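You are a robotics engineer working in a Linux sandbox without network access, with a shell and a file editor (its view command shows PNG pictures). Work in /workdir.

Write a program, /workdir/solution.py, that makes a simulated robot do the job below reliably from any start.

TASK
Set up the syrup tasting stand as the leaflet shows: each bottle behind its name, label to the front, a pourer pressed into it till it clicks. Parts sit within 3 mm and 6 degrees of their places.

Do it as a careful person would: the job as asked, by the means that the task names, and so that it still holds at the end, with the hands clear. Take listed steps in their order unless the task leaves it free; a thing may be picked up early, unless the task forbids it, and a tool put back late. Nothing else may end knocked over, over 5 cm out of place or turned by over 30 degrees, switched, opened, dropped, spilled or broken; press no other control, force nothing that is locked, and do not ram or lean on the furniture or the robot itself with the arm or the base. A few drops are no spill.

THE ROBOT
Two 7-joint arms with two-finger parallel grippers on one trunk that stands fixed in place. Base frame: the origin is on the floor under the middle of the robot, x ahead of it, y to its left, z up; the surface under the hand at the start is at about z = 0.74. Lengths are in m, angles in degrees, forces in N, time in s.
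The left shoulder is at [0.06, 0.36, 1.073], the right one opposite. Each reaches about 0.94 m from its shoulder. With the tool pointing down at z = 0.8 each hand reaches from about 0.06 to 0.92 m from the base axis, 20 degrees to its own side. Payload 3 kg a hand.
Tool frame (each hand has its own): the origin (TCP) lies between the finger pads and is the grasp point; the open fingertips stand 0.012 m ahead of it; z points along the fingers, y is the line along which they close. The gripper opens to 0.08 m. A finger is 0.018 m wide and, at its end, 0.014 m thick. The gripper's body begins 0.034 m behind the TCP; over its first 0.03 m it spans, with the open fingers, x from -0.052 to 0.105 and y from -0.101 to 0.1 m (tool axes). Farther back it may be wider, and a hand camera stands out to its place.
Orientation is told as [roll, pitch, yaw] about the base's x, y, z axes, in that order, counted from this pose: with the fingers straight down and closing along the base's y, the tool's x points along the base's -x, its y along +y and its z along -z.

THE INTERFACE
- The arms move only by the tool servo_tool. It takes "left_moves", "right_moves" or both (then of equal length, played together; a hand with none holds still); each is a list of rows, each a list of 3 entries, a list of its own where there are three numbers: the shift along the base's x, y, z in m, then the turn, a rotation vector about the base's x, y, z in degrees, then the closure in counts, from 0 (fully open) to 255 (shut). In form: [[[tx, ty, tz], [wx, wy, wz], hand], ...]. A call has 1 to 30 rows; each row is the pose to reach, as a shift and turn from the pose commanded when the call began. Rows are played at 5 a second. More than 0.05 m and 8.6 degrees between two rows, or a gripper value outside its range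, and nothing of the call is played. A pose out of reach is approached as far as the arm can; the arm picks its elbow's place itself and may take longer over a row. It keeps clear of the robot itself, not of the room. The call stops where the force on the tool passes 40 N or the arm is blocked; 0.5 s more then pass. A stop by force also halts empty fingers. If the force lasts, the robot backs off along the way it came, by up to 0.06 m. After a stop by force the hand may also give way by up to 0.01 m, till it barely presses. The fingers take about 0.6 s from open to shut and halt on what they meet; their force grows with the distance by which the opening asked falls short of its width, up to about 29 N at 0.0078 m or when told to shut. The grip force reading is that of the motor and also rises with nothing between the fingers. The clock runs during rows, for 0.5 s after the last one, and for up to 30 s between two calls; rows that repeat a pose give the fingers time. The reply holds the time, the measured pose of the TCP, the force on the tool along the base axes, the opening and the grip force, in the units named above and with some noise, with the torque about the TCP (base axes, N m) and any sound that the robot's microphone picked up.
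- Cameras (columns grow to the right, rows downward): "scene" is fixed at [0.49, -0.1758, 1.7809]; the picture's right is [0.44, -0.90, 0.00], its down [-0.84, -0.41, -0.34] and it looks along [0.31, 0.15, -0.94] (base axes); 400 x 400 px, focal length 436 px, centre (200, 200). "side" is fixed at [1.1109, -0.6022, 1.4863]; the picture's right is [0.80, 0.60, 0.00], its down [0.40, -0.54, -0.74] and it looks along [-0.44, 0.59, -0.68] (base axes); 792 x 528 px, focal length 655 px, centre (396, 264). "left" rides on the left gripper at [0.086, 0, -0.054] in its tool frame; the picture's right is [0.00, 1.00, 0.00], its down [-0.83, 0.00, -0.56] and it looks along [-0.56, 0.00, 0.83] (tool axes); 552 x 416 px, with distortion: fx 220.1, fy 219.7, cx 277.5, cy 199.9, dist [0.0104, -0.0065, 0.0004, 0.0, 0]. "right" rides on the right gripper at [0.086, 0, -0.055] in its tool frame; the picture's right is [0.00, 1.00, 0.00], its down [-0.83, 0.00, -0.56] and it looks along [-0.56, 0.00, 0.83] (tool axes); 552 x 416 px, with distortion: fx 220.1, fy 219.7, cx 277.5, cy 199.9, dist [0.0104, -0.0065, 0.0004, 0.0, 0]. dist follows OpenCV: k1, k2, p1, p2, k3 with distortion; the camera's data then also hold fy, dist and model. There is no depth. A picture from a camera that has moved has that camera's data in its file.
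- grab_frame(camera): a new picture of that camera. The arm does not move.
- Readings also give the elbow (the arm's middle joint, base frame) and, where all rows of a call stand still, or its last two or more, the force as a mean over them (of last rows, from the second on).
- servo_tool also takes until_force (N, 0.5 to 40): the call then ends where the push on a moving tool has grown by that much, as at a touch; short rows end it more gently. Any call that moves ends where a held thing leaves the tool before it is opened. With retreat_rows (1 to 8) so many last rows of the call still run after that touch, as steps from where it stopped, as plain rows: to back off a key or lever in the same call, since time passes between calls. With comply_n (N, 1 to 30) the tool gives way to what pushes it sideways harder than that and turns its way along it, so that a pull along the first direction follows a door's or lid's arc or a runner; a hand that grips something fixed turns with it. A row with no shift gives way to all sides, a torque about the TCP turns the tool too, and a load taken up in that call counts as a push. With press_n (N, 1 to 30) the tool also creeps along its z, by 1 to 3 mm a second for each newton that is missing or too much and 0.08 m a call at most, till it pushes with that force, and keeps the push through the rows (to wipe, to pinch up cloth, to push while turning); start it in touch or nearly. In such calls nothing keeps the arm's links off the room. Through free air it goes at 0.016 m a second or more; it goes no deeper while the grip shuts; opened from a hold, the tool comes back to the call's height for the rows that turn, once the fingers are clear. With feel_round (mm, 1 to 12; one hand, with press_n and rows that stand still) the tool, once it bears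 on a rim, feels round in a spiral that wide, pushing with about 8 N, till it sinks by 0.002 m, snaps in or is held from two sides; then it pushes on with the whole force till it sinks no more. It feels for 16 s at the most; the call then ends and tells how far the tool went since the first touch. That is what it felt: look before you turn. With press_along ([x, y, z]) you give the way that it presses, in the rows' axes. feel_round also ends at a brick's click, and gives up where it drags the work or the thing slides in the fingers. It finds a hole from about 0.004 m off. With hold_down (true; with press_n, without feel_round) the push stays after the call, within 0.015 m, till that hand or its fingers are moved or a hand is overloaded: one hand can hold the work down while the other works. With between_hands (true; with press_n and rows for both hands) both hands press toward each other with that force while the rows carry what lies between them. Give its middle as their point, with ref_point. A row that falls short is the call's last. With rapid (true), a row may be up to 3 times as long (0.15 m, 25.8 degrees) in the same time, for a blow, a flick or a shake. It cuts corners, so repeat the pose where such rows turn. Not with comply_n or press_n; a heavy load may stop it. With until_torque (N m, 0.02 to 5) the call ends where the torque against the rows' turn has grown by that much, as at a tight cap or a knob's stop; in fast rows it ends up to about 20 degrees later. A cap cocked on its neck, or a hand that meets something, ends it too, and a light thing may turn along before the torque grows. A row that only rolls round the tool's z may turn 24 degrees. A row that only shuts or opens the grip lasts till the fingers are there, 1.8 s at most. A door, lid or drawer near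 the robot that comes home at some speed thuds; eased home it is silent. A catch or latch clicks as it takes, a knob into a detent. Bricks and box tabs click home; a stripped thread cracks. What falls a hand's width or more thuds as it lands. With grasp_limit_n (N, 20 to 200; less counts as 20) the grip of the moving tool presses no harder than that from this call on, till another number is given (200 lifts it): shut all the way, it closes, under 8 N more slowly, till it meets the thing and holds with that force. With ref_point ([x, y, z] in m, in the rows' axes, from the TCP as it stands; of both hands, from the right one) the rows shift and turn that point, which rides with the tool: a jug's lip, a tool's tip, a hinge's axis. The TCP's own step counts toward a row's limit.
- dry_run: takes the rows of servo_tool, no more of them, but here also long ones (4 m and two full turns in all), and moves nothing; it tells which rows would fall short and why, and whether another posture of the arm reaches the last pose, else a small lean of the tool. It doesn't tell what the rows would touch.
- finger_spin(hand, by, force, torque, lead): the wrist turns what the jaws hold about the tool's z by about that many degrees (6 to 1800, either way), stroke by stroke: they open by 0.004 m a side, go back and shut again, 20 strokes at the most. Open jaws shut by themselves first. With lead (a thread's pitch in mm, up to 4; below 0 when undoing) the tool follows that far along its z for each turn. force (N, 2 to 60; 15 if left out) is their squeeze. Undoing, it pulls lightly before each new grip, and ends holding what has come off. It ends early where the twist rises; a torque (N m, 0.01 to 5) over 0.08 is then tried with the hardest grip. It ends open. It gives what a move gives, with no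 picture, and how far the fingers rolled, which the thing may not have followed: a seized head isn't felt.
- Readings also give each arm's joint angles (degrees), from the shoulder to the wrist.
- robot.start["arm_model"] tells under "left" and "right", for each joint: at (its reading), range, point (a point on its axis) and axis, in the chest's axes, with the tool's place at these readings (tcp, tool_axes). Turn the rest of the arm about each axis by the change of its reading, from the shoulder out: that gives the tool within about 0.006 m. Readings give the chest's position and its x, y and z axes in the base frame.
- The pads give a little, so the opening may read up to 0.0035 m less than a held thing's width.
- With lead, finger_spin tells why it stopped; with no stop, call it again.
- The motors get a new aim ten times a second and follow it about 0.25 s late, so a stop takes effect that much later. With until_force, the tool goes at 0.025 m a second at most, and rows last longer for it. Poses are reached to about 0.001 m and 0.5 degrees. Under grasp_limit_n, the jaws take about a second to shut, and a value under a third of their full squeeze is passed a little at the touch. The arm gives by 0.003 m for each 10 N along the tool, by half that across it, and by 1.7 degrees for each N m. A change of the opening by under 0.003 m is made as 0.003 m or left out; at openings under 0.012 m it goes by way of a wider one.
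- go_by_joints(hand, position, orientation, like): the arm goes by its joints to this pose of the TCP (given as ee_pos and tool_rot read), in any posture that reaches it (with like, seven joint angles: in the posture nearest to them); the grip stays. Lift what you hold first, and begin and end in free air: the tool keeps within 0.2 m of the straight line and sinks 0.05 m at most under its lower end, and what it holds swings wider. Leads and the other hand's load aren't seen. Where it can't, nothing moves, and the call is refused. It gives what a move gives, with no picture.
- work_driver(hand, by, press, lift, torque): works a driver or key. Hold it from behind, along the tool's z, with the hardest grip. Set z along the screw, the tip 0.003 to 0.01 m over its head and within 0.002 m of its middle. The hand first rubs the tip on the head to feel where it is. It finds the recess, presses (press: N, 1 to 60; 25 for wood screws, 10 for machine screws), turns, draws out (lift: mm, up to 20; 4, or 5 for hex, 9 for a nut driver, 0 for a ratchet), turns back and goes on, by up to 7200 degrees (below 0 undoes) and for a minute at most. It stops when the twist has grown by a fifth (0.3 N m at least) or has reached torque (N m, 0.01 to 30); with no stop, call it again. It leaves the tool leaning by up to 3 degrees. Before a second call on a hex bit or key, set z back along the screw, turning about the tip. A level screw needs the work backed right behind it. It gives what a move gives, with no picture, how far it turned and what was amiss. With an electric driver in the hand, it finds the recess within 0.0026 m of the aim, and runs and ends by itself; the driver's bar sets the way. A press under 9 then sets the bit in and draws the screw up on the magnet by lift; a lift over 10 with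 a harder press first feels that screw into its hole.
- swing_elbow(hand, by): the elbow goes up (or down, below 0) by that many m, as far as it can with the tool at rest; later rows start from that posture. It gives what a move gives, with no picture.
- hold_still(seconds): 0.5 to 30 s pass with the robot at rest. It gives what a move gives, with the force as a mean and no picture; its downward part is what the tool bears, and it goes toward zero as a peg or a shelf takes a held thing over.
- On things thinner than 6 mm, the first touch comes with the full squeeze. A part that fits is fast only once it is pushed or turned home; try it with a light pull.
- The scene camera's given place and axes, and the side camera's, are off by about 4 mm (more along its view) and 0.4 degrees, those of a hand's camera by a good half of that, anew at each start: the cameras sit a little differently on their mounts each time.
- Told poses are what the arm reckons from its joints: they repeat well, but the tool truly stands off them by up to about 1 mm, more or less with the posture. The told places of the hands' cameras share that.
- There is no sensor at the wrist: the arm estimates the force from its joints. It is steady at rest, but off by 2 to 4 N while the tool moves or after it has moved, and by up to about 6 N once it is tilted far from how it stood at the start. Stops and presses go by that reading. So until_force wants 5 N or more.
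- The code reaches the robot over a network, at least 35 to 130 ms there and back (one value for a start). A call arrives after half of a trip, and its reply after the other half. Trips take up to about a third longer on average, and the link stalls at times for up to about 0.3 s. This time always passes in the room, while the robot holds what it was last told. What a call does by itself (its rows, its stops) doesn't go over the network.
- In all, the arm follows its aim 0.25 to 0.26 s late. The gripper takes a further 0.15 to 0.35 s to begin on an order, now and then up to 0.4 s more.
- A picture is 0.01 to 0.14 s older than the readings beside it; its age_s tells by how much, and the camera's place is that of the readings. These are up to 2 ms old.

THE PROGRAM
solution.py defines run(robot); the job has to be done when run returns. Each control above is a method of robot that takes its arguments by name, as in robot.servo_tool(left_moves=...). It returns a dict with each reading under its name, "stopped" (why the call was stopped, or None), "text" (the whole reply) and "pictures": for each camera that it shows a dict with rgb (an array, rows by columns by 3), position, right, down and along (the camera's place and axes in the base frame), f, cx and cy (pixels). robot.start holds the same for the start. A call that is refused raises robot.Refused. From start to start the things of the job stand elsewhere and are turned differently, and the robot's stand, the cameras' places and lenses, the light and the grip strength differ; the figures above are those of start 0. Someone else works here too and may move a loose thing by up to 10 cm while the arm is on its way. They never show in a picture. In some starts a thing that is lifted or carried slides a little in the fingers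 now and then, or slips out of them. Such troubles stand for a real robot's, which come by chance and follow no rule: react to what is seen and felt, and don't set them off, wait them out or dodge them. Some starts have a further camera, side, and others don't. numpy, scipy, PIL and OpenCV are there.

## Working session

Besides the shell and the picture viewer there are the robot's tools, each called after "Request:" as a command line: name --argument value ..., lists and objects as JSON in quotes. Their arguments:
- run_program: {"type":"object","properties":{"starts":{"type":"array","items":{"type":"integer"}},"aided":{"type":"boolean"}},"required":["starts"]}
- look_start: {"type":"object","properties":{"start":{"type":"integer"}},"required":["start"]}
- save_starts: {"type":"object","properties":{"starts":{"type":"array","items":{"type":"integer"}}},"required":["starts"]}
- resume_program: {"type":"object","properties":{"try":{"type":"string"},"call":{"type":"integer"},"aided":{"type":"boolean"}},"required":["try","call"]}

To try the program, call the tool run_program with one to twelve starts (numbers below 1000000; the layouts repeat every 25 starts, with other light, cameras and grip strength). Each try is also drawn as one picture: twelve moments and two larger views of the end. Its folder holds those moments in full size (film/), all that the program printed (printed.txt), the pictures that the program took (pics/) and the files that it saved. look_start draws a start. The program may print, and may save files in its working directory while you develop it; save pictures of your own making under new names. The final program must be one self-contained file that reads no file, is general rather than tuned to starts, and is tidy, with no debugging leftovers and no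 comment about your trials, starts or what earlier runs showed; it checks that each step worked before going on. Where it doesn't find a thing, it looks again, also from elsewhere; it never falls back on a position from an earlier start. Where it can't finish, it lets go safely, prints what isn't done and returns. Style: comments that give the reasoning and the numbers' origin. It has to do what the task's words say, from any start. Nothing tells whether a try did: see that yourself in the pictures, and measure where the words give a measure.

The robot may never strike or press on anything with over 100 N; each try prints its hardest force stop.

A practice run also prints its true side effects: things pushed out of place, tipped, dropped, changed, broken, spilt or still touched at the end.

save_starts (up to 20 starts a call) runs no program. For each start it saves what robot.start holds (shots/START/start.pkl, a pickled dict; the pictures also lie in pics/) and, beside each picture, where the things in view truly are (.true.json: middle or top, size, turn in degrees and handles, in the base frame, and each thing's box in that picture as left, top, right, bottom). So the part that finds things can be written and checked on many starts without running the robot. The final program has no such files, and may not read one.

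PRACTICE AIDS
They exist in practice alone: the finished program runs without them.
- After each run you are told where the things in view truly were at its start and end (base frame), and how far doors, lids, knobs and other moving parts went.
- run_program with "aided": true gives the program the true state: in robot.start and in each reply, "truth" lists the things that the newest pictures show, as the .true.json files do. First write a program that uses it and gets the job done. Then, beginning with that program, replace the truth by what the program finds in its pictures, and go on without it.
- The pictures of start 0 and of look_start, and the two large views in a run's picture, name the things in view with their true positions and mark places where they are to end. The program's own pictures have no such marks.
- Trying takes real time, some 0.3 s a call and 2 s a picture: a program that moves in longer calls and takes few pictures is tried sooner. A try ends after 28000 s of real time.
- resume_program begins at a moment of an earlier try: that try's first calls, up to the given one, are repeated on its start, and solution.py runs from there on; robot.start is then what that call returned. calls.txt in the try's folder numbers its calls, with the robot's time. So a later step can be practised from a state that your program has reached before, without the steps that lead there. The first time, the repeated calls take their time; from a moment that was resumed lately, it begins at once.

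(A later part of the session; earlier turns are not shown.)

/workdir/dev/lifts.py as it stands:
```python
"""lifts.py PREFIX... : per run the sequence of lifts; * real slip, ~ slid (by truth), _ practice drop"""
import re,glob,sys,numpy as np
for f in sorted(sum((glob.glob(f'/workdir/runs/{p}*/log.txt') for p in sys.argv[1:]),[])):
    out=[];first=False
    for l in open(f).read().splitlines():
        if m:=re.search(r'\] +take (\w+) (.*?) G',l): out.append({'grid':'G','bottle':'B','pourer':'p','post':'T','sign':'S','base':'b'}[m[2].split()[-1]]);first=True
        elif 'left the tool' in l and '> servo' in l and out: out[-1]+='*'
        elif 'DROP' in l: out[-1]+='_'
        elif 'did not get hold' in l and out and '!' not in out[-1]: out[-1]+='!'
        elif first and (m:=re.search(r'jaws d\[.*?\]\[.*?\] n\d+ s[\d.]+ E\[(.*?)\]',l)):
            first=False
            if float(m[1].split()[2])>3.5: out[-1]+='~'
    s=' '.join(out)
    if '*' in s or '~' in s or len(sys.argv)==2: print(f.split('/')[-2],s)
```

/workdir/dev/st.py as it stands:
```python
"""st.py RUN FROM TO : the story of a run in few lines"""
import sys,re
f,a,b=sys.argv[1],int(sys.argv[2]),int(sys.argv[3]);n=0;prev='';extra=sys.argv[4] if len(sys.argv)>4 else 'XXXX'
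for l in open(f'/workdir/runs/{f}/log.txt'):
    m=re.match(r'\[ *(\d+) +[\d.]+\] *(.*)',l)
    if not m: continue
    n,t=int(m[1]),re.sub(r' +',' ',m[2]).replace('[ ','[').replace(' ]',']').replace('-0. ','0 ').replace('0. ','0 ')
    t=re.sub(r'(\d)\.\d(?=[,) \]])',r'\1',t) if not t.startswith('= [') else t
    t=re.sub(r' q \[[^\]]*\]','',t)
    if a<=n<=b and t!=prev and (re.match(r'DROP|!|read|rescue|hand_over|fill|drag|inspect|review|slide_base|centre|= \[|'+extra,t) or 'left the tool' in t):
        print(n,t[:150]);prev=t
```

Request:
run_program --starts '[86,87,88,89,90,91,92,93,94,95,96,97]' --aided false

```text
start 86: the program ran to its end; ended at 1041 s after 461 calls; force stops 0; side effects: none; picture: runs/023_start86/film.png
truly, at the start (base frame, m): tasting stand base middle [0.807, -0.116, 0.753], turned 170.0 degrees; lemon taster bottle middle [0.762, 0.103, 0.789], turned -68.0 degrees; rose taster bottle middle [0.723, 0.387, 0.789], turned -74.0 degrees; mint taster bottle middle [0.73, 0.322, 0.789], turned 90.0 degrees; grape taster bottle middle [0.604, 0.149, 0.789], turned 167.0 degrees; caramel taster bottle middle [0.634, 0.231, 0.789], turned 174.0 degrees; sign post middle [0.752, -0.272, 0.833], turned -76.0 degrees; sign post middle [0.769, -0.339, 0.833], turned -76.0 degrees; drip grid middle [0.584, -0.014, 0.748], turned -87.0 degrees; tasting sign middle [0.859, 0.182, 0.775], turned -82.0 degrees; syrup pourer middle [0.622, -0.267, 0.779], turned -88.0 degrees; syrup pourer middle [0.624, -0.312, 0.779], turned -88.0 degrees; syrup pourer middle [0.626, -0.357, 0.779], turned -88.0 degrees; syrup pourer middle [0.673, -0.288, 0.779], turned -88.0 degrees; syrup pourer middle [0.675, -0.333, 0.779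], turned -88.0 degrees; sign rest middle [0.859, 0.182, 0.75], turned -82.0 degrees
truly, at the end (base frame, m): tasting stand base middle [0.644, -0.034, 0.753], turned -88.0 degrees; lemon taster bottle middle [0.647, 0.078, 0.802], turned -88.0 degrees; rose taster bottle middle [0.648, 0.022, 0.802], turned -88.0 degrees; mint taster bottle middle [0.651, -0.034, 0.802], turned -88.0 degrees; grape taster bottle middle [0.652, -0.09, 0.802], turned -88.0 degrees; caramel taster bottle middle [0.654, -0.146, 0.802], turned -88.0 degrees; sign post middle [0.69, 0.107, 0.834], turned -88.0 degrees; sign post middle [0.699, -0.173, 0.834], turned -88.0 degrees; drip grid middle [0.602, -0.036, 0.768], turned -88.0 degrees; tasting sign middle [0.695, -0.032, 0.922], turned -88.0 degrees; syrup pourer middle [0.654, -0.146, 0.867], turned -88.0 degrees; syrup pourer middle [0.646, 0.077, 0.867], turned -88.0 degrees; syrup pourer middle [0.648, 0.022, 0.867], turned -88.0 degrees; syrup pourer middle [0.65, -0.034, 0.867], turned -89.0 degrees; syrup pourer middle [0.652, -0.09, 0.867], turned -89.0 degrees; pourer block middle [0.649, -0.311, 0.75], turned -88.0 degrees
Setback: the base did not slide all the way.
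The stand is set up.

start 87: the program ran to its end; ended at 796 s after 365 calls; force stops 0; side effects: none; picture: runs/023_start87/film.png
truly, at the start (base frame, m): tasting stand base middle [0.702, -0.035, 0.753], turned -87.0 degrees; lemon taster bottle middle [0.676, 0.17, 0.789], turned -77.0 degrees; rose taster bottle middle [0.687, 0.415, 0.789], turned -78.0 degrees; mint taster bottle middle [0.765, 0.303, 0.789], turned -60.0 degrees; grape taster bottle middle [0.58, 0.2, 0.789], turned -10.0 degrees; caramel taster bottle middle [0.783, 0.19, 0.789], turned -127.0 degrees; sign post middle [0.77, -0.276, 0.833], turned -72.0 degrees; sign post middle [0.792, -0.343, 0.833], turned -72.0 degrees; drip grid middle [0.87, -0.085, 0.748], turned 65.0 degrees; tasting sign middle [0.869, 0.281, 0.775], turned -98.0 degrees; syrup pourer middle [0.612, -0.253, 0.779], turned -104.0 degrees; syrup pourer middle [0.601, -0.296, 0.779], turned -104.0 degrees; syrup pourer middle [0.59, -0.34, 0.779], turned -104.0 degrees; syrup pourer middle [0.655, -0.287, 0.779], turned -104.0 degrees; syrup pourer middle [0.644, -0.331, 0.779], turned -104.0 degrees; pourer block middle [0.626, -0.303, 0.75], turned -104.0 degrees
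truly, at the end (base frame, m): tasting stand base middle [0.69, -0.032, 0.753], turned -92.0 degrees; lemon taster bottle middle [0.699, 0.08, 0.802], turned -92.0 degrees; rose taster bottle middle [0.698, 0.024, 0.802], turned -92.0 degrees; mint taster bottle middle [0.696, -0.032, 0.802], turned -92.0 degrees; grape taster bottle middle [0.694, -0.087, 0.802], turned -92.0 degrees; caramel taster bottle middle [0.692, -0.144, 0.802], turned -92.0 degrees; sign post middle [0.735, -0.174, 0.834], turned -92.0 degrees; sign post middle [0.745, 0.107, 0.834], turned -92.0 degrees; drip grid middle [0.647, -0.03, 0.768], turned 88.0 degrees; tasting sign middle [0.74, -0.034, 0.922], turned -92.0 degrees; syrup pourer middle [0.699, 0.08, 0.867], turned -91.0 degrees; syrup pourer middle [0.698, 0.024, 0.867], turned -92.0 degrees; syrup pourer middle [0.695, -0.032, 0.867], turned -91.0 degrees; syrup pourer middle [0.694, -0.087, 0.867], turned -93.0 degrees; syrup pourer middle [0.692, -0.144, 0.867], turned -92.0 degrees; pourer block middle [0.626, -0.303, 0.75], turned -104.0 degrees
The stand is set up.

start 88: the program ran to its end; ended at 815 s after 390 calls; force stops 0; side effects: none; picture: runs/023_start88/film.png
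truly, at the start (base frame, m): tasting stand base middle [0.888, -0.073, 0.753], turned -20.0 degrees; lemon taster bottle middle [0.602, 0.139, 0.789], turned -102.0 degrees; rose taster bottle middle [0.737, 0.437, 0.789], turned -121.0 degrees; mint taster bottle middle [0.667, 0.223, 0.789], turned -73.0 degrees; grape taster bottle middle [0.692, 0.358, 0.789], turned -97.0 degrees; caramel taster bottle middle [0.775, 0.249, 0.789], turned -98.0 degrees; sign post middle [0.856, -0.27, 0.833], turned -129.0 degrees; sign post middle [0.812, -0.324, 0.833], turned -129.0 degrees; drip grid middle [0.636, -0.086, 0.748], turned -72.0 degrees; tasting sign middle [0.857, 0.273, 0.775], turned -81.0 degrees; syrup pourer middle [0.599, -0.27, 0.779], turned -103.0 degrees; syrup pourer middle [0.588, -0.314, 0.779], turned -103.0 degrees; syrup pourer middle [0.578, -0.357, 0.779], turned -103.0 degrees; syrup pourer middle [0.642, -0.304, 0.779], turned -103.0 degrees; syrup pourer middle [0.632, -0.348, 0.779], turned -103.0 degrees; pourer block middle [0.613, -0.32, 0.75], turned -103.0 degrees
truly, at the end (base frame, m): tasting stand base middle [0.66, -0.066, 0.753], turned -90.0 degrees; lemon taster bottle middle [0.666, 0.046, 0.802], turned -90.0 degrees; rose taster bottle middle [0.666, -0.011, 0.802], turned -90.0 degrees; mint taster bottle middle [0.667, -0.066, 0.802], turned -90.0 degrees; grape taster bottle middle [0.666, -0.123, 0.802], turned -90.0 degrees; caramel taster bottle middle [0.667, -0.179, 0.802], turned -90.0 degrees; sign post middle [0.71, 0.074, 0.834], turned -90.0 degrees; sign post middle [0.711, -0.207, 0.835], turned -90.0 degrees; drip grid middle [0.617, -0.066, 0.768], turned -90.0 degrees; tasting sign middle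 [0.711, -0.066, 0.922], turned -90.0 degrees; syrup pourer middle [0.666, 0.046, 0.867], turned -90.0 degrees; syrup pourer middle [0.666, -0.011, 0.867], turned -89.0 degrees; syrup pourer middle [0.666, -0.066, 0.867], turned -89.0 degrees; syrup pourer middle [0.666, -0.123, 0.867], turned -89.0 degrees; syrup pourer middle [0.667, -0.179, 0.867], turned -89.0 degrees; pourer block middle [0.613, -0.32, 0.75], turned -103.0 degrees
Setback: the base did not slide all the way.
The stand is set up.

start 89: the program ran to its end; ended at 779 s after 371 calls; force stops 0; side effects: none; picture: runs/023_start89/film.png
truly, at the start (base frame, m): tasting stand base middle [0.714, 0.088, 0.753], turned -85.0 degrees; lemon taster bottle middle [0.665, 0.34, 0.789], turned -109.0 degrees; rose taster bottle middle [0.766, 0.517, 0.789], turned 134.0 degrees; mint taster bottle middle [0.734, 0.447, 0.789], turned -93.0 degrees; grape taster bottle middle [0.585, 0.455, 0.789], turned -44.0 degrees; caramel taster bottle middle [0.754, 0.313, 0.789], turned -71.0 degrees; sign post middle [0.86, -0.118, 0.833], turned -54.0 degrees; sign post middle [0.901, -0.174, 0.833], turned -54.0 degrees; drip grid middle [0.602, 0.045, 0.748], turned -90.0 degrees; tasting sign middle [0.861, 0.323, 0.775], turned -94.0 degrees; syrup pourer middle [0.593, -0.138, 0.779], turned -77.0 degrees; syrup pourer middle [0.603, -0.181, 0.779], turned -77.0 degrees; syrup pourer middle [0.614, -0.225, 0.779], turned -77.0 degrees; syrup pourer middle [0.647, -0.149, 0.779], turned -77.0 degrees; syrup pourer middle [0.657, -0.193, 0.779], turned -77.0 degrees; pourer block middle [0.628, -0.176, 0.75], turned -77.0 degrees
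truly, at the end (base frame, m): tasting stand base middle [0.63, 0.086, 0.753], turned -86.0 degrees; lemon taster bottle middle [0.628, 0.198, 0.802], turned -86.0 degrees; rose taster bottle middle [0.632, 0.142, 0.802], turned -86.0 degrees; mint taster bottle middle [0.636, 0.086, 0.802], turned -86.0 degrees; grape taster bottle middle [0.64, 0.031, 0.802], turned -86.0 degrees; caramel taster bottle middle [0.643, -0.025, 0.802], turned -86.0 degrees; sign post middle [0.689, -0.05, 0.834], turned -86.0 degrees; sign post middle [0.67, 0.229, 0.834], turned -86.0 degrees; drip grid middle [0.587, 0.083, 0.768], turned -86.0 degrees; tasting sign middle [0.68, 0.088, 0.922], turned -86.0 degrees; syrup pourer middle [0.628, 0.198, 0.867], turned -87.0 degrees; syrup pourer middle [0.632, 0.142, 0.867], turned -86.0 degrees; syrup pourer middle [0.636, 0.086, 0.867], turned -84.0 degrees; syrup pourer middle [0.643, -0.025, 0.867], turned -84.0 degrees; syrup pourer middle [0.64, 0.031, 0.867], turned -87.0 degrees
Setback: the pourer slid through the fingers.
The stand is set up.

start 90: the program ran to its end; ended at 755 s after 357 calls; force stops 0; side effects: none; picture: runs/023_start90/film.png
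truly, at the start (base frame, m): tasting stand base middle [0.754, -0.003, 0.753], turned -92.0 degrees; lemon taster bottle middle [0.648, 0.21, 0.789], turned -5.0 degrees; rose taster bottle middle [0.784, 0.425, 0.789], turned -73.0 degrees; mint taster bottle middle [0.757, 0.303, 0.789], turned -172.0 degrees; grape taster bottle middle [0.664, 0.318, 0.789], turned 47.0 degrees; caramel taster bottle middle [0.72, 0.225, 0.789], turned -115.0 degrees; sign post middle [0.899, -0.168, 0.833], turned -109.0 degrees; sign post middle [0.876, -0.234, 0.833], turned -109.0 degrees; drip grid middle [0.593, -0.042, 0.748], turned -84.0 degrees; tasting sign middle [0.856, 0.256, 0.775], turned -90.0 degrees; syrup pourer middle [0.623, -0.231, 0.779], turned -104.0 degrees; syrup pourer middle [0.612, -0.275, 0.779], turned -104.0 degrees; syrup pourer middle [0.601, -0.319, 0.779], turned -104.0 degrees; syrup pourer middle [0.666, -0.266, 0.779], turned -104.0 degrees; syrup pourer middle [0.655, -0.31, 0.779], turned -104.0 degrees; pourer block middle [0.637, -0.281, 0.75], turned -104.0 degrees
truly, at the end (base frame, m): tasting stand base middle [0.684, -0.003, 0.753], turned -92.0 degrees; lemon taster bottle middle [0.693, 0.109, 0.802], turned -91.0 degrees; rose taster bottle middle [0.691, 0.053, 0.802], turned -92.0 degrees; mint taster bottle middle [0.69, -0.003, 0.802], turned -91.0 degrees; grape taster bottle middle [0.688, -0.059, 0.802], turned -92.0 degrees; caramel taster bottle middle [0.687, -0.115, 0.802], turned -92.0 degrees; sign post middle [0.738, 0.136, 0.834], turned -92.0 degrees; sign post middle [0.73, -0.144, 0.834], turned -92.0 degrees; drip grid middle [0.641, -0.001, 0.768], turned -92.0 degrees; tasting sign middle [0.734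, -0.004, 0.922], turned -92.0 degrees; syrup pourer middle [0.691, 0.053, 0.867], turned -92.0 degrees; syrup pourer middle [0.693, 0.109, 0.867], turned -91.0 degrees; syrup pourer middle [0.69, -0.003, 0.867], turned -91.0 degrees; syrup pourer middle [0.688, -0.059, 0.867], turned -91.0 degrees; syrup pourer middle [0.686, -0.115, 0.867], turned -91.0 degrees; pourer block middle [0.637, -0.281, 0.75], turned -104.0 degrees
The stand is set up.

start 91: the program ran to its end; ended at 6743 s after 2552 calls; force stops 1, the hardest at 40 N; side effects: none; picture: runs/023_start91/film.png
truly, at the start (base frame, m): tasting stand base middle [0.838, -0.192, 0.753], turned 2.0 degrees; lemon taster bottle middle [0.601, 0.115, 0.789], turned -115.0 degrees; rose taster bottle middle [0.809, 0.306, 0.789], turned -97.0 degrees; mint taster bottle middle [0.71, 0.241, 0.789], turned 8.0 degrees; grape taster bottle middle [0.598, 0.211, 0.789], turned -154.0 degrees; caramel taster bottle middle [0.691, 0.047, 0.789], turned -97.0 degrees; sign post middle [0.787, -0.368, 0.833], turned -89.0 degrees; sign post middle [0.788, -0.438, 0.833], turned -89.0 degrees; drip grid middle [0.613, -0.084, 0.748], turned -96.0 degrees; tasting sign middle [0.793, 0.095, 0.775], turned -88.0 degrees; syrup pourer middle [0.617, -0.312, 0.779], turned -110.0 degrees; syrup pourer middle [0.602, -0.355, 0.779], turned -110.0 degrees; syrup pourer middle [0.587, -0.397, 0.779], turned -110.0 degrees; syrup pourer middle [0.656, -0.351, 0.779], turned -110.0 degrees; syrup pourer middle [0.641, -0.393, 0.779], turned -110.0 degrees; pourer block middle [0.626, -0.363, 0.75], turned -110.0 degrees
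truly, at the end (base frame, m): tasting stand base middle [0.755, -0.117, 0.753], turned -72.0 degrees; lemon taster bottle middle [0.725, -0.008, 0.802], turned -72.0 degrees; rose taster bottle middle [0.743, -0.062, 0.802], turned -72.0 degrees; mint taster bottle middle [0.761, -0.115, 0.802], turned -72.0 degrees; grape taster bottle middle [0.778, -0.168, 0.802], turned -72.0 degrees; caramel taster bottle middle [0.611, -0.203, 0.789], turned -89.0 degrees; sign post middle [0.758, 0.032, 0.834], turned -72.0 degrees; sign post middle [0.612, 0.157, 0.749], turned -90.0 degrees; drip grid middle [0.715, -0.131, 0.768], turned -72.0 degrees; tasting sign middle [0.799, 0.074, 0.775], turned -83.0 degrees; syrup pourer middle [0.743, -0.062, 0.867], turned -70.0 degrees; syrup pourer middle [0.725, -0.009, 0.867], turned -72.0 degrees; syrup pourer middle [0.761, -0.115, 0.867], turned -74.0 degrees; syrup pourer middle [0.778, -0.168, 0.867], turned -70.0 degrees; syrup pourer middle [0.611, -0.202, 0.854], turned -95.0 degrees; pourer block middle [0.624, -0.366, 0.75], turned -108.0 degrees
Setback: the drip grid does not sit as it should.
Setback: the caramel bottle slid through the fingers.
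Setback: the caramel bottle slipped out of the fingers.
Setback: the grape bottle does not sit as it should.
Setback: something has been moved.
Setback: something has been moved.
Setback: the post does not go into its place.
Setback: the fingers did not get hold of the post.
Setback: the post does not sit as it should.
Setback: the post does not sit as it should.
Setback: the right hand has no free way.
Setback: the post does not sit as it should.
Setback: the post does not sit as it should.
Setback: the fingers did not get hold of the sign.
Setback: the post does not sit as it should.
Setback: the sign slid through the fingers.
Setback: the right hand has no free way.
Setback: the post does not go into its place.
Setback: the post does not sit as it should.
Setback: the post slipped out of the fingers.
Setback: something has been moved.
Setback: the post does not go into its place.
Setback: the caramel bottle does not sit as it should.
Setback: the post is nowhere to be seen.
Setback: nothing can be done with the sign.
Setback: nothing can be done with the sign.
Setback: the fingers did not get hold of the caramel bottle.
Setback: the fingers did not get hold of the caramel bottle.
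Setback: the fingers did not get hold of the caramel bottle.
Setback: the fingers did not get hold of the caramel bottle.
Setback: the post slipped out of the fingers.
Setback: something has been moved.
Setback: something has been moved.
Setback: the fingers did not get hold of the caramel bottle.
Setback: the fingers did not get hold of the caramel bottle.
Setback: the fingers did not get hold of the caramel bottle.
Setback: the fingers did not get hold of the caramel bottle.
Setback: the fingers did not get hold of the caramel bottle.
Not done: the caramel bottle in its pocket, the right post in its socket, the sign in the posts.

start 92: the program ran to its end; ended at 862 s after 420 calls; force stops 0; side effects: none; picture: runs/023_start92/film.png
truly, at the start (base frame, m): tasting stand base middle [0.768, 0.0, 0.753], turned -95.0 degrees; lemon taster bottle middle [0.702, 0.223, 0.789], turned -87.0 degrees; rose taster bottle middle [0.681, 0.437, 0.789], turned -104.0 degrees; mint taster bottle middle [0.777, 0.331, 0.789], turned -61.0 degrees; grape taster bottle middle [0.702, 0.334, 0.789], turned -70.0 degrees; caramel taster bottle middle [0.796, 0.257, 0.789], turned -68.0 degrees; sign post middle [0.856, -0.252, 0.833], turned -116.0 degrees; sign post middle [0.826, -0.316, 0.833], turned -116.0 degrees; drip grid middle [0.635, -0.03, 0.748], turned -80.0 degrees; tasting sign middle [0.887, 0.298, 0.775], turned -87.0 degrees; syrup pourer middle [0.63, -0.231, 0.779], turned -95.0 degrees; syrup pourer middle [0.626, -0.275, 0.779], turned -95.0 degrees; syrup pourer middle [0.622, -0.32, 0.779], turned -95.0 degrees; syrup pourer middle [0.678, -0.258, 0.779], turned -95.0 degrees; syrup pourer middle [0.674, -0.303,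 0.779], turned -95.0 degrees; pourer block middle [0.652, -0.278, 0.75], turned -95.0 degrees
truly, at the end (base frame, m): tasting stand base middle [0.661, 0.012, 0.753], turned -88.0 degrees; lemon taster bottle middle [0.664, 0.124, 0.802], turned -88.0 degrees; rose taster bottle middle [0.666, 0.069, 0.802], turned -88.0 degrees; mint taster bottle middle [0.667, 0.012, 0.802], turned -88.0 degrees; grape taster bottle middle [0.668, -0.044, 0.802], turned -88.0 degrees; caramel taster bottle middle [0.67, -0.1, 0.802], turned -88.0 degrees; sign post middle [0.707, 0.153, 0.834], turned -88.0 degrees; sign post middle [0.714, -0.127, 0.834], turned -88.0 degrees; drip grid middle [0.618, 0.011, 0.768], turned -89.0 degrees; tasting sign middle [0.711, 0.013, 0.922], turned -88.0 degrees; syrup pourer middle [0.664, 0.124, 0.867], turned -88.0 degrees; syrup pourer middle [0.665, 0.069, 0.867], turned -88.0 degrees; syrup pourer middle [0.667, 0.012, 0.867], turned -88.0 degrees; syrup pourer middle [0.668, -0.044, 0.867], turned -89.0 degrees; syrup pourer middle [0.669, -0.1, 0.867], turned -89.0 degrees; pourer block middle [0.652, -0.277, 0.75], turned -95.0 degrees
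Setback: the grape bottle slipped out of the fingers.
Setback: the pourer slid through the fingers.
The stand is set up.

start 93: the program ran to its end; ended at 738 s after 348 calls; force stops 0; side effects: none; picture: runs/023_start93/film.png
truly, at the start (base frame, m): tasting stand base middle [0.787, -0.028, 0.753], turned -80.0 degrees; lemon taster bottle middle [0.625, 0.166, 0.789], turned -90.0 degrees; rose taster bottle middle [0.775, 0.4, 0.789], turned 35.0 degrees; mint taster bottle middle [0.756, 0.264, 0.789], turned -110.0 degrees; grape taster bottle middle [0.688, 0.201, 0.789], turned -90.0 degrees; caramel taster bottle middle [0.816, 0.183, 0.789], turned -115.0 degrees; sign post middle [0.862, -0.304, 0.833], turned -69.0 degrees; sign post middle [0.887, -0.37, 0.833], turned -69.0 degrees; drip grid middle [0.638, -0.074, 0.748], turned -83.0 degrees; tasting sign middle [0.906, 0.225, 0.775], turned -88.0 degrees; syrup pourer middle [0.67, -0.267, 0.779], turned -110.0 degrees; syrup pourer middle [0.655, -0.309, 0.779], turned -110.0 degrees; syrup pourer middle [0.639, -0.351, 0.779], turned -110.0 degrees; syrup pourer middle [0.709, -0.305, 0.779], turned -110.0 degrees; syrup pourer middle [0.694, -0.348, 0.779], turned -110.0 degrees; pourer block middle [0.679, -0.318, 0.75], turned -110.0 degrees
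truly, at the end (base frame, m): tasting stand base middle [0.69, -0.029, 0.753], turned -92.0 degrees; lemon taster bottle middle [0.701, 0.082, 0.802], turned -92.0 degrees; rose taster bottle middle [0.699, 0.027, 0.802], turned -93.0 degrees; mint taster bottle middle [0.697, -0.029, 0.802], turned -92.0 degrees; grape taster bottle middle [0.694, -0.085, 0.802], turned -92.0 degrees; caramel taster bottle middle [0.692, -0.141, 0.802], turned -92.0 degrees; sign post middle [0.735, -0.171, 0.834], turned -92.0 degrees; sign post middle [0.746, 0.109, 0.834], turned -92.0 degrees; drip grid middle [0.647, -0.027, 0.768], turned -92.0 degrees; tasting sign middle [0.741, -0.03, 0.922], turned -92.0 degrees; syrup pourer middle [0.701, 0.082, 0.867], turned -91.0 degrees; syrup pourer middle [0.699, 0.027, 0.867], turned -92.0 degrees; syrup pourer middle [0.696, -0.029, 0.867], turned -92.0 degrees; syrup pourer middle [0.694, -0.085, 0.867], turned -92.0 degrees; syrup pourer middle [0.691, -0.141, 0.867], turned -92.0 degrees; pourer block middle [0.679, -0.317, 0.75], turned -110.0 degrees
The stand is set up.

start 94: the program ran to its end; ended at 703 s after 337 calls; force stops 0; side effects: none; picture: runs/023_start94/film.png
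truly, at the start (base frame, m): tasting stand base middle [0.71, 0.012, 0.753], turned -88.0 degrees; lemon taster bottle middle [0.645, 0.261, 0.789], turned -90.0 degrees; rose taster bottle middle [0.777, 0.447, 0.789], turned -164.0 degrees; mint taster bottle middle [0.707, 0.376, 0.789], turned -23.0 degrees; grape taster bottle middle [0.62, 0.336, 0.789], turned 57.0 degrees; caramel taster bottle middle [0.738, 0.27, 0.789], turned -86.0 degrees; sign post middle [0.839, -0.186, 0.833], turned -70.0 degrees; sign post middle [0.864, -0.251, 0.833], turned -70.0 degrees; drip grid middle [0.599, 0.067, 0.748], turned -86.0 degrees; tasting sign middle [0.845, 0.374, 0.775], turned -85.0 degrees; syrup pourer middle [0.592, -0.223, 0.779], turned -100.0 degrees; syrup pourer middle [0.584, -0.268, 0.779], turned -100.0 degrees; syrup pourer middle [0.576, -0.312, 0.779], turned -100.0 degrees; syrup pourer middle [0.637, -0.255, 0.779], turned -100.0 degrees; syrup pourer middle [0.629, -0.299, 0.779], turned -100.0 degrees; pourer block middle [0.609, -0.272, 0.75], turned -100.0 degrees
truly, at the end (base frame, m): tasting stand base middle [0.647, -0.001, 0.753], turned -89.0 degrees; lemon taster bottle middle [0.651, 0.112, 0.802], turned -89.0 degrees; rose taster bottle middle [0.652, 0.055, 0.802], turned -89.0 degrees; mint taster bottle middle [0.653, -0.001, 0.802], turned -89.0 degrees; grape taster bottle middle [0.654, -0.057, 0.802], turned -89.0 degrees; caramel taster bottle middle [0.654, -0.112, 0.802], turned -89.0 degrees; sign post middle [0.694, 0.141, 0.834], turned -89.0 degrees; sign post middle [0.699, -0.14, 0.834], turned -89.0 degrees; drip grid middle [0.604, -0.001, 0.768], turned -89.0 degrees; tasting sign middle [0.697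, 0.001, 0.922], turned -89.0 degrees; syrup pourer middle [0.651, 0.112, 0.867], turned -88.0 degrees; syrup pourer middle [0.652, 0.055, 0.867], turned -89.0 degrees; syrup pourer middle [0.652, -0.001, 0.867], turned -89.0 degrees; syrup pourer middle [0.653, -0.057, 0.867], turned -89.0 degrees; syrup pourer middle [0.654, -0.112, 0.867], turned -90.0 degrees; pourer block middle [0.609, -0.272, 0.75], turned -100.0 degrees
The stand is set up.

start 95: the program ran to its end; ended at 846 s after 404 calls; force stops 0; side effects: none; picture: runs/023_start95/film.png
truly, at the start (base frame, m): tasting stand base middle [0.841, -0.022, 0.753], turned 158.0 degrees; lemon taster bottle middle [0.636, 0.25, 0.789], turned -93.0 degrees; rose taster bottle middle [0.724, 0.437, 0.789], turned -88.0 degrees; mint taster bottle middle [0.712, 0.376, 0.789], turned -78.0 degrees; grape taster bottle middle [0.588, 0.384, 0.789], turned -97.0 degrees; caramel taster bottle middle [0.781, 0.203, 0.789], turned -113.0 degrees; sign post middle [0.783, -0.221, 0.833], turned -111.0 degrees; sign post middle [0.758, -0.286, 0.833], turned -111.0 degrees; drip grid middle [0.603, -0.039, 0.748], turned -81.0 degrees; tasting sign middle [0.865, 0.306, 0.775], turned -97.0 degrees; syrup pourer middle [0.598, -0.251, 0.779], turned -67.0 degrees; syrup pourer middle [0.616, -0.292, 0.779], turned -67.0 degrees; syrup pourer middle [0.634, -0.334, 0.779], turned -67.0 degrees; syrup pourer middle [0.653, -0.253, 0.779], turned -67.0 degrees; syrup pourer middle [0.671, -0.294, 0.779], turned -67.0 degrees; pourer block middle [0.639, -0.283, 0.75], turned -67.0 degrees
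truly, at the end (base frame, m): tasting stand base middle [0.654, -0.01, 0.753], turned -92.0 degrees; lemon taster bottle middle [0.663, 0.101, 0.802], turned -92.0 degrees; rose taster bottle middle [0.662, 0.046, 0.802], turned -92.0 degrees; mint taster bottle middle [0.66, -0.01, 0.802], turned -92.0 degrees; grape taster bottle middle [0.659, -0.066, 0.802], turned -92.0 degrees; caramel taster bottle middle [0.657, -0.122, 0.802], turned -92.0 degrees; sign post middle [0.709, 0.129, 0.834], turned -92.0 degrees; sign post middle [0.7, -0.152, 0.834], turned -92.0 degrees; drip grid middle [0.612, -0.009, 0.768], turned -92.0 degrees; tasting sign middle [0.704, -0.012, 0.922], turned -92.0 degrees; syrup pourer middle [0.663, 0.101, 0.867], turned -91.0 degrees; syrup pourer middle [0.662, 0.046, 0.867], turned -91.0 degrees; syrup pourer middle [0.66, -0.01, 0.867], turned -91.0 degrees; syrup pourer middle [0.658, -0.066, 0.867], turned -92.0 degrees; syrup pourer middle [0.657, -0.122, 0.867], turned -92.0 degrees; pourer block middle [0.639, -0.283, 0.75], turned -67.0 degrees
Setback: the drip grid slipped out of the fingers.
Setback: the base did not slide all the way.
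The stand is set up.

start 96: the program ran to its end; ended at 1062 s after 478 calls; force stops 0; side effects: none; picture: runs/023_start96/film.png
truly, at the start (base frame, m): tasting stand base middle [0.85, -0.048, 0.753], turned -14.0 degrees; lemon taster bottle middle [0.667, 0.252, 0.789], turned -67.0 degrees; rose taster bottle middle [0.665, 0.45, 0.789], turned 110.0 degrees; mint taster bottle middle [0.718, 0.334, 0.789], turned -84.0 degrees; grape taster bottle middle [0.584, 0.292, 0.789], turned -52.0 degrees; caramel taster bottle middle [0.748, 0.227, 0.789], turned -87.0 degrees; sign post middle [0.753, -0.223, 0.833], turned -76.0 degrees; sign post middle [0.77, -0.29, 0.833], turned -76.0 degrees; drip grid middle [0.596, 0.085, 0.748], turned -90.0 degrees; tasting sign middle [0.843, 0.299, 0.775], turned -74.0 degrees; syrup pourer middle [0.606, -0.224, 0.779], turned -92.0 degrees; syrup pourer middle [0.604, -0.269, 0.779], turned -92.0 degrees; syrup pourer middle [0.603, -0.314, 0.779], turned -92.0 degrees; syrup pourer middle [0.655, -0.25, 0.779], turned -92.0 degrees; syrup pourer middle [0.653, -0.294, 0.779], turned -92.0 degrees; pourer block middle [0.63, -0.27, 0.75], turned -92.0 degrees
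truly, at the end (base frame, m): tasting stand base middle [0.685, 0.033, 0.753], turned -68.0 degrees; lemon taster bottle middle [0.649, 0.139, 0.802], turned -68.0 degrees; rose taster bottle middle [0.669, 0.087, 0.802], turned -68.0 degrees; mint taster bottle middle [0.691, 0.035, 0.802], turned -68.0 degrees; grape taster bottle middle [0.711, -0.017, 0.802], turned -68.0 degrees; caramel taster bottle middle [0.732, -0.069, 0.802], turned -68.0 degrees; sign post middle [0.783, -0.079, 0.834], turned -68.0 degrees; sign post middle [0.679, 0.182, 0.834], turned -68.0 degrees; drip grid middle [0.645, 0.018, 0.768], turned -68.0 degrees; tasting sign middle [0.732, 0.051, 0.922], turned -68.0 degrees; syrup pourer middle [0.649, 0.139, 0.867], turned -68.0 degrees; syrup pourer middle [0.669, 0.087, 0.867], turned -69.0 degrees; syrup pourer middle [0.69, 0.035, 0.867], turned -69.0 degrees; syrup pourer middle [0.711, -0.017, 0.867], turned -68.0 degrees; syrup pourer middle [0.732, -0.069, 0.867], turned -68.0 degrees; pourer block middle [0.63, -0.271, 0.75], turned -92.0 degrees
Setback: the drip grid does not sit as it should.
Setback: the drip grid does not sit as it should.
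Setback: the base did not slide all the way.
The stand is set up.

start 97: the program ran to its end; ended at 913 s after 429 calls; force stops 0; side effects: none; picture: runs/023_start97/film.png
truly, at the start (base frame, m): tasting stand base middle [0.833, -0.055, 0.753], turned -23.0 degrees; lemon taster bottle middle [0.665, 0.127, 0.789], turned -53.0 degrees; rose taster bottle middle [0.682, 0.437, 0.789], turned -86.0 degrees; mint taster bottle middle [0.747, 0.359, 0.789], turned -121.0 degrees; grape taster bottle middle [0.625, 0.26, 0.789], turned -91.0 degrees; caramel taster bottle middle [0.736, 0.156, 0.789], turned 100.0 degrees; sign post middle [0.809, -0.269, 0.833], turned -80.0 degrees; sign post middle [0.821, -0.338, 0.833], turned -80.0 degrees; drip grid middle [0.591, 0.076, 0.748], turned 94.0 degrees; tasting sign middle [0.847, 0.303, 0.775], turned -79.0 degrees; syrup pourer middle [0.636, -0.252, 0.779], turned -102.0 degrees; syrup pourer middle [0.626, -0.296, 0.779], turned -102.0 degrees; syrup pourer middle [0.617, -0.34, 0.779], turned -102.0 degrees; syrup pourer middle [0.68, -0.285, 0.779], turned -102.0 degrees; syrup pourer middle [0.671, -0.329, 0.779], turned -102.0 degrees; pourer block middle [0.651, -0.301, 0.75], turned -102.0 degrees
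truly, at the end (base frame, m): tasting stand base middle [0.645, -0.019, 0.753], turned -87.0 degrees; lemon taster bottle middle [0.646, 0.092, 0.802], turned -87.0 degrees; rose taster bottle middle [0.649, 0.037, 0.802], turned -87.0 degrees; mint taster bottle middle [0.652, -0.019, 0.802], turned -87.0 degrees; grape taster bottle middle [0.654, -0.075, 0.802], turned -87.0 degrees; caramel taster bottle middle [0.657, -0.131, 0.802], turned -87.0 degrees; sign post middle [0.688, 0.123, 0.834], turned -87.0 degrees; sign post middle [0.703, -0.157, 0.834], turned -87.0 degrees; drip grid middle [0.603, -0.021, 0.768], turned -87.0 degrees; tasting sign middle [0.696, -0.018, 0.922], turned -87.0 degrees; syrup pourer middle [0.657, -0.131, 0.867], turned -88.0 degrees; syrup pourer middle [0.646, 0.092, 0.867], turned -87.0 degrees; syrup pourer middle [0.648, 0.037, 0.867], turned -87.0 degrees; syrup pourer middle [0.652, -0.019, 0.867], turned -87.0 degrees; syrup pourer middle [0.654, -0.075, 0.867], turned -87.0 degrees; pourer block middle [0.651, -0.301, 0.75], turned -102.0 degrees
The stand is set up.
```

```bash
cd /workdir; cat dev/check.py; python3 dev/check.py 023; python3 dev/lifts.py 023; python3 dev/st.py 023_start91 0 900 | cut -c1-170 | head -120
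```

```text
"""check.py RUN... : true places of the seated parts in the base's frame, from the last views' truth"""
import sys,glob,pickle,numpy as np
np.set_printoptions(precision=1,suppress=True,linewidth=200)
for run in sorted(r for a in sys.argv[1:] for r in glob.glob(f'/workdir/runs/{a}*')):
    if 'set up' not in open(run+'/printed.txt').read(): continue
    T=pickle.load(open(sorted(glob.glob(run+'/v*.pkl'))[-1],'rb'))['truth']
    b=[t for t in T if 'stand base' in t['name']][0];a=np.radians(b['yaw']);R=np.array([[np.cos(a),np.sin(a),0],[-np.sin(a),np.cos(a),0],[0,0,1]])
    out=[]
    for t in T:
        p=R@(np.array(t['centre'])-(*b['centre'][:2],.74))*1000;n=t['name'];y=(t['yaw']-b['yaw']+90)%180-90
        if 'post' in n and 'block' not in n: out.append(f"post{p-(140*np.sign(p[0]),50,93.5)}y{y:.0f}t{t.get('tilt',0)}")
        elif n=='tasting sign': out.append(f"sign{p-(0,50,183)}y{y:.0f}t{t.get('tilt',0)}")
        elif 'grid' in n: out.append(f"grid{p-(0,-43.5,28)}y{y:.0f}t{t.get('tilt',0)}")
    bo=np.array([[*(R@(np.array(t['centre'])-(*b['centre'][:2],.74))*1000),(t['yaw']-b['yaw']+180)%360-180] for t in T if 'taster' in t['name']])
    bo[:,0]=(bo[:,0]+28)%56-28;bo[:,1]-=6;bo[:,2]-=62
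    print(run[-11:],*out,'bottles',np.abs(bo).max(0))
023_start86 G B B b b B B B B B p p p p p T T S
023_start87 G G b B B B B B p p p p p T T S
023_start88 G b* b B B B B B p p p p p T T S
023_start89 G b B B B B B p p p p p p T T S
023_start90 G b B B B B B p p p p p T T S
023_start91 G G B b B B B B B** B B B B B B B B p p p p p T T! T T T T T T S T T T S S S T T T S T T T S! S S S S T T T T T* T T T T T S S S B! B! B B! B! B T* T T B B! B! B! B! B!
023_start92 G b B B* B B B B B p p p p p p T T S
023_start93 G b B B B B B p p p p p T T S
023_start94 G b B B B B B p p p p p T T S
023_start95 G* G b B B B B B p p p p p T T S
023_start96 G G G b B B B B B B p p p p p T T S
023_start97 G B B b B B B B B p p p p p T T S
23 read lemon bottle .
23 = [-1.2 -0.9 0.6 -3.2] 0.0s
23 read rose bottle .
23 = [-1. 0 -1. 3.5] 0.0s
23 read mint bottle .
23 = [4. 0 -1. -2.9] 0.0s
23 read grape bottle .
23 = [-2.8 -1. 1.5 -0.5] 0.0s
23 read caramel bottle .
23 = [-3.3 0 -1.7 1.9] 0.0s
23 fill right drip grid G(0,0,21 y180 l10)w29 turn 0 cost 0.4
39 inspect
47 ! the drip grid does not sit as it should
53 rescue drip grid
53 fill right drip grid G(0,0,21 y0 l10)w29 turn 0 cost 0.4
71 inspect
75 slide_base
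75 fill left caramel bottle G(0,0,69 y-90 l0)w38 turn 0 cost 1.0
100 read caramel bottle .
100 = [-1. -1. -1. 0.] 0.0s
146 fill left grape bottle G(0,0,69 y90 l10)w38 turn 0 cost 0.8
160 fill left mint bottle G(0,0,69 y0 l0)w38 turn 0 cost 0.0
176 fill left rose bottle G(0,0,69 y0 l0)w38 turn 0 cost 0.0
191 fill left lemon bottle G(0,0,69 y0 l0)w38 turn 0 cost 0.0
206 fill left caramel bottle G(0,0,69 y0 l0)w38 turn 0 cost 0.7
213 > servo l 5r [630 319 832] [0 0 1] F [-1 0 0] w20 stopped in row 5 (left hand): the held thing left the tool; the commanded pose is now the measured o
214 ! the caramel bottle slid through the fingers
214 rescue caramel bottle
216 fill left caramel bottle G(0,-0,91 y0 l0)w20 turn 0 cost 0.1
217 > servo l 15r [631 319 853] [0 0 -90.] F [-0 0 0] w0 stopped in row 15 (left hand): the held thing left the tool; the commanded pose is now the measur
218 ! the caramel bottle slipped out of the fingers
225 read caramel bottle .
225 = [0 -1.2 -1. 1.] 0.0s
225 inspect
227 = [1. 0 0 0.] 0.0s
227 = [1. 0 0 -0.1] 0.0s
227 = [1. 0 0 0.] 0.0s
230 fill left caramel bottle G(0,0,69 y0 l0)w38 turn 0 cost 1.0
251 read caramel bottle .
251 = [1. -1. 0 -1.2] 0.0s
251 fill right caramel bottle G(0,0,69 y180 l10)w38 turn 0 cost 0.4
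271 inspect
275 = [0 0 0 0.] 0.0s
278 = [1. 0 0 0.] 0.0s
278 = [1. 0 0 -0.3] 0.0s
280 = [1. 0 0 0.] 0.0s
280 = [1. 0 0 -0.3] 0.0s
280 = [1. 0 0 -0.2] 0.0s
283 = [2. 0 0 0.] 0.0s
283 = [2. 0 0 -0.3] 0.0s
283 ! the grape bottle does not sit as it should
291 rescue caramel bottle
291 fill right caramel bottle G(0,0,69 y90 l20)w38 turn 0 cost 1.9
315 read caramel bottle .
315 = [-0.2 -1.7 1. -1.] 0.0s
315 rescue grape bottle
315 fill right grape bottle G(0,0,69 y180 l10)w38 turn 0 cost 2.1
342 read grape bottle .
342 = [-1. -1. 0 -1.] 0.0s
342 inspect
345 = [1. 0 0 0.] 0.0s
345 = [1. 0 0 -0.1] 0.0s
349 = [1. 0 0 0.] 0.0s
349 = [1. 0 0 -0.] 0.0s
349 fill right grape bottle G(0,0,69 y180 l0)w38 turn 0 cost 0.0
353 ! something has been moved
362 read grape bottle .
362 = [-1. 0 -1. -1.] 0.0s
362 fill right grape bottle G(0,0,69 y180 l0)w38 turn 0 cost 0.0
381 fill right caramel bottle G(0,0,69 y180 l10)w38 turn 0 cost 0.4
384 ! something has been moved
392 read caramel bottle .
392 = [-0.2 -1.7 1. -1.] 0.0s
392 fill right caramel bottle G(0,0,69 y180 l10)w38 turn 0 cost 0.4
409 inspect
414 = [0 0 0 0.] 0.0s
417 = [1. 0 0 0.] 0.0s
417 = [1. 0 0 -0.1] 0.0s
417 = [1. 0 0 0.] 0.0s
417 fill right pourer G(0,0,41 y90 l0)w6 turn 0 cost 0.1
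443 fill right pourer G(0,0,41 y-90 l0)w6 turn 0 cost 0.9
467 fill right pourer G(0,0,41 y90 l0)w6 turn 0 cost 0.2
492 fill right pourer G(0,0,41 y-90 l0)w6 turn 0 cost 0.1
514 fill right pourer G(0,0,41 y90 l0)w6 turn 0 cost 0.0
535 inspect
539 = [0 0 0 0.] 0.0s
539 = [0 0 0 -0.4] 0.0s
542 = [1. 0 0 0.] 0.0s
542 = [-0.1 -0.1 0 0.] 0.0s
542 = [1. 0 0 0.] 0.0s
542 = [1. 0 0 -0.4] 0.0s
542 fill right post G(0,0,152 y90 l0)w17 turn 0 cost 0.0
613 ! the post does not go into its place
613 rescue post
615 fill right post G(-0,-0,153 y90 l8)w18 turn 0 cost 0.1
624 inspect
628 = [0 0 0 0.] 0.0s
628 = [0 0 0 -0.4] 0.0s
632 = [0.8 0 0 0.] 0.0s
632 = [0.8 -0.1 0 0.] 0.0s
632 = [0.9 0 0 0.] 0.0s
632 = [1. 0 0 0.] 0.0s
632 = [1. 0 0 -0.4] 0.0s
632 fill right post G(0,0,152 y90 l0)w17 turn 0 cost 0.0
641 ! the fingers did not get hold of the post
651 read post .
651 = [0 -0.8 0 -1.5] 0.0s
655 = [1. -1. 0.2 -0.6] 0.0s
659 = [1. -1. -0.6 -1.] 0.0s
659 rescue post
659 hand_over right post G(0,3,87 y90 l90)w17 turn 0 cost 7 at (771,-197,871 y-180 l52) taker G(0,0,163 y-90 l10)w17.5
680 fill left post G(0,-0,163 y-90 l9)w18 turn 0 cost 0.2
691 inspect
693 = [0 0 0 0.] 0.0s
693 = [0 0 0 -0.4] 0.0s
693 = [0 0 0 0.] 0.0s
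695 = [0 0 0 -0.2] 0.0s
695 = [0 0 0 0.] 0.0s
695 = [0 0 0 -0.4] 0.0s
695 = [0 0 0 0.] 0.0sTraceback (most recent call last):
  File "/workdir/dev/check.py", line 7, in <module>
    b=[t for t in T if 'stand base' in t['name']][0];a=np.radians(b['yaw']);R=np.array([[np.cos(a),np.sin(a),0],[-np.sin(a),np.cos(a),0],[0,0,1]])
      ~~~~~~~~~~~~~~~~~~~~~~~~~~~~~~~~~~~~~~~~~~~^^^
IndexError: list index out of range
```

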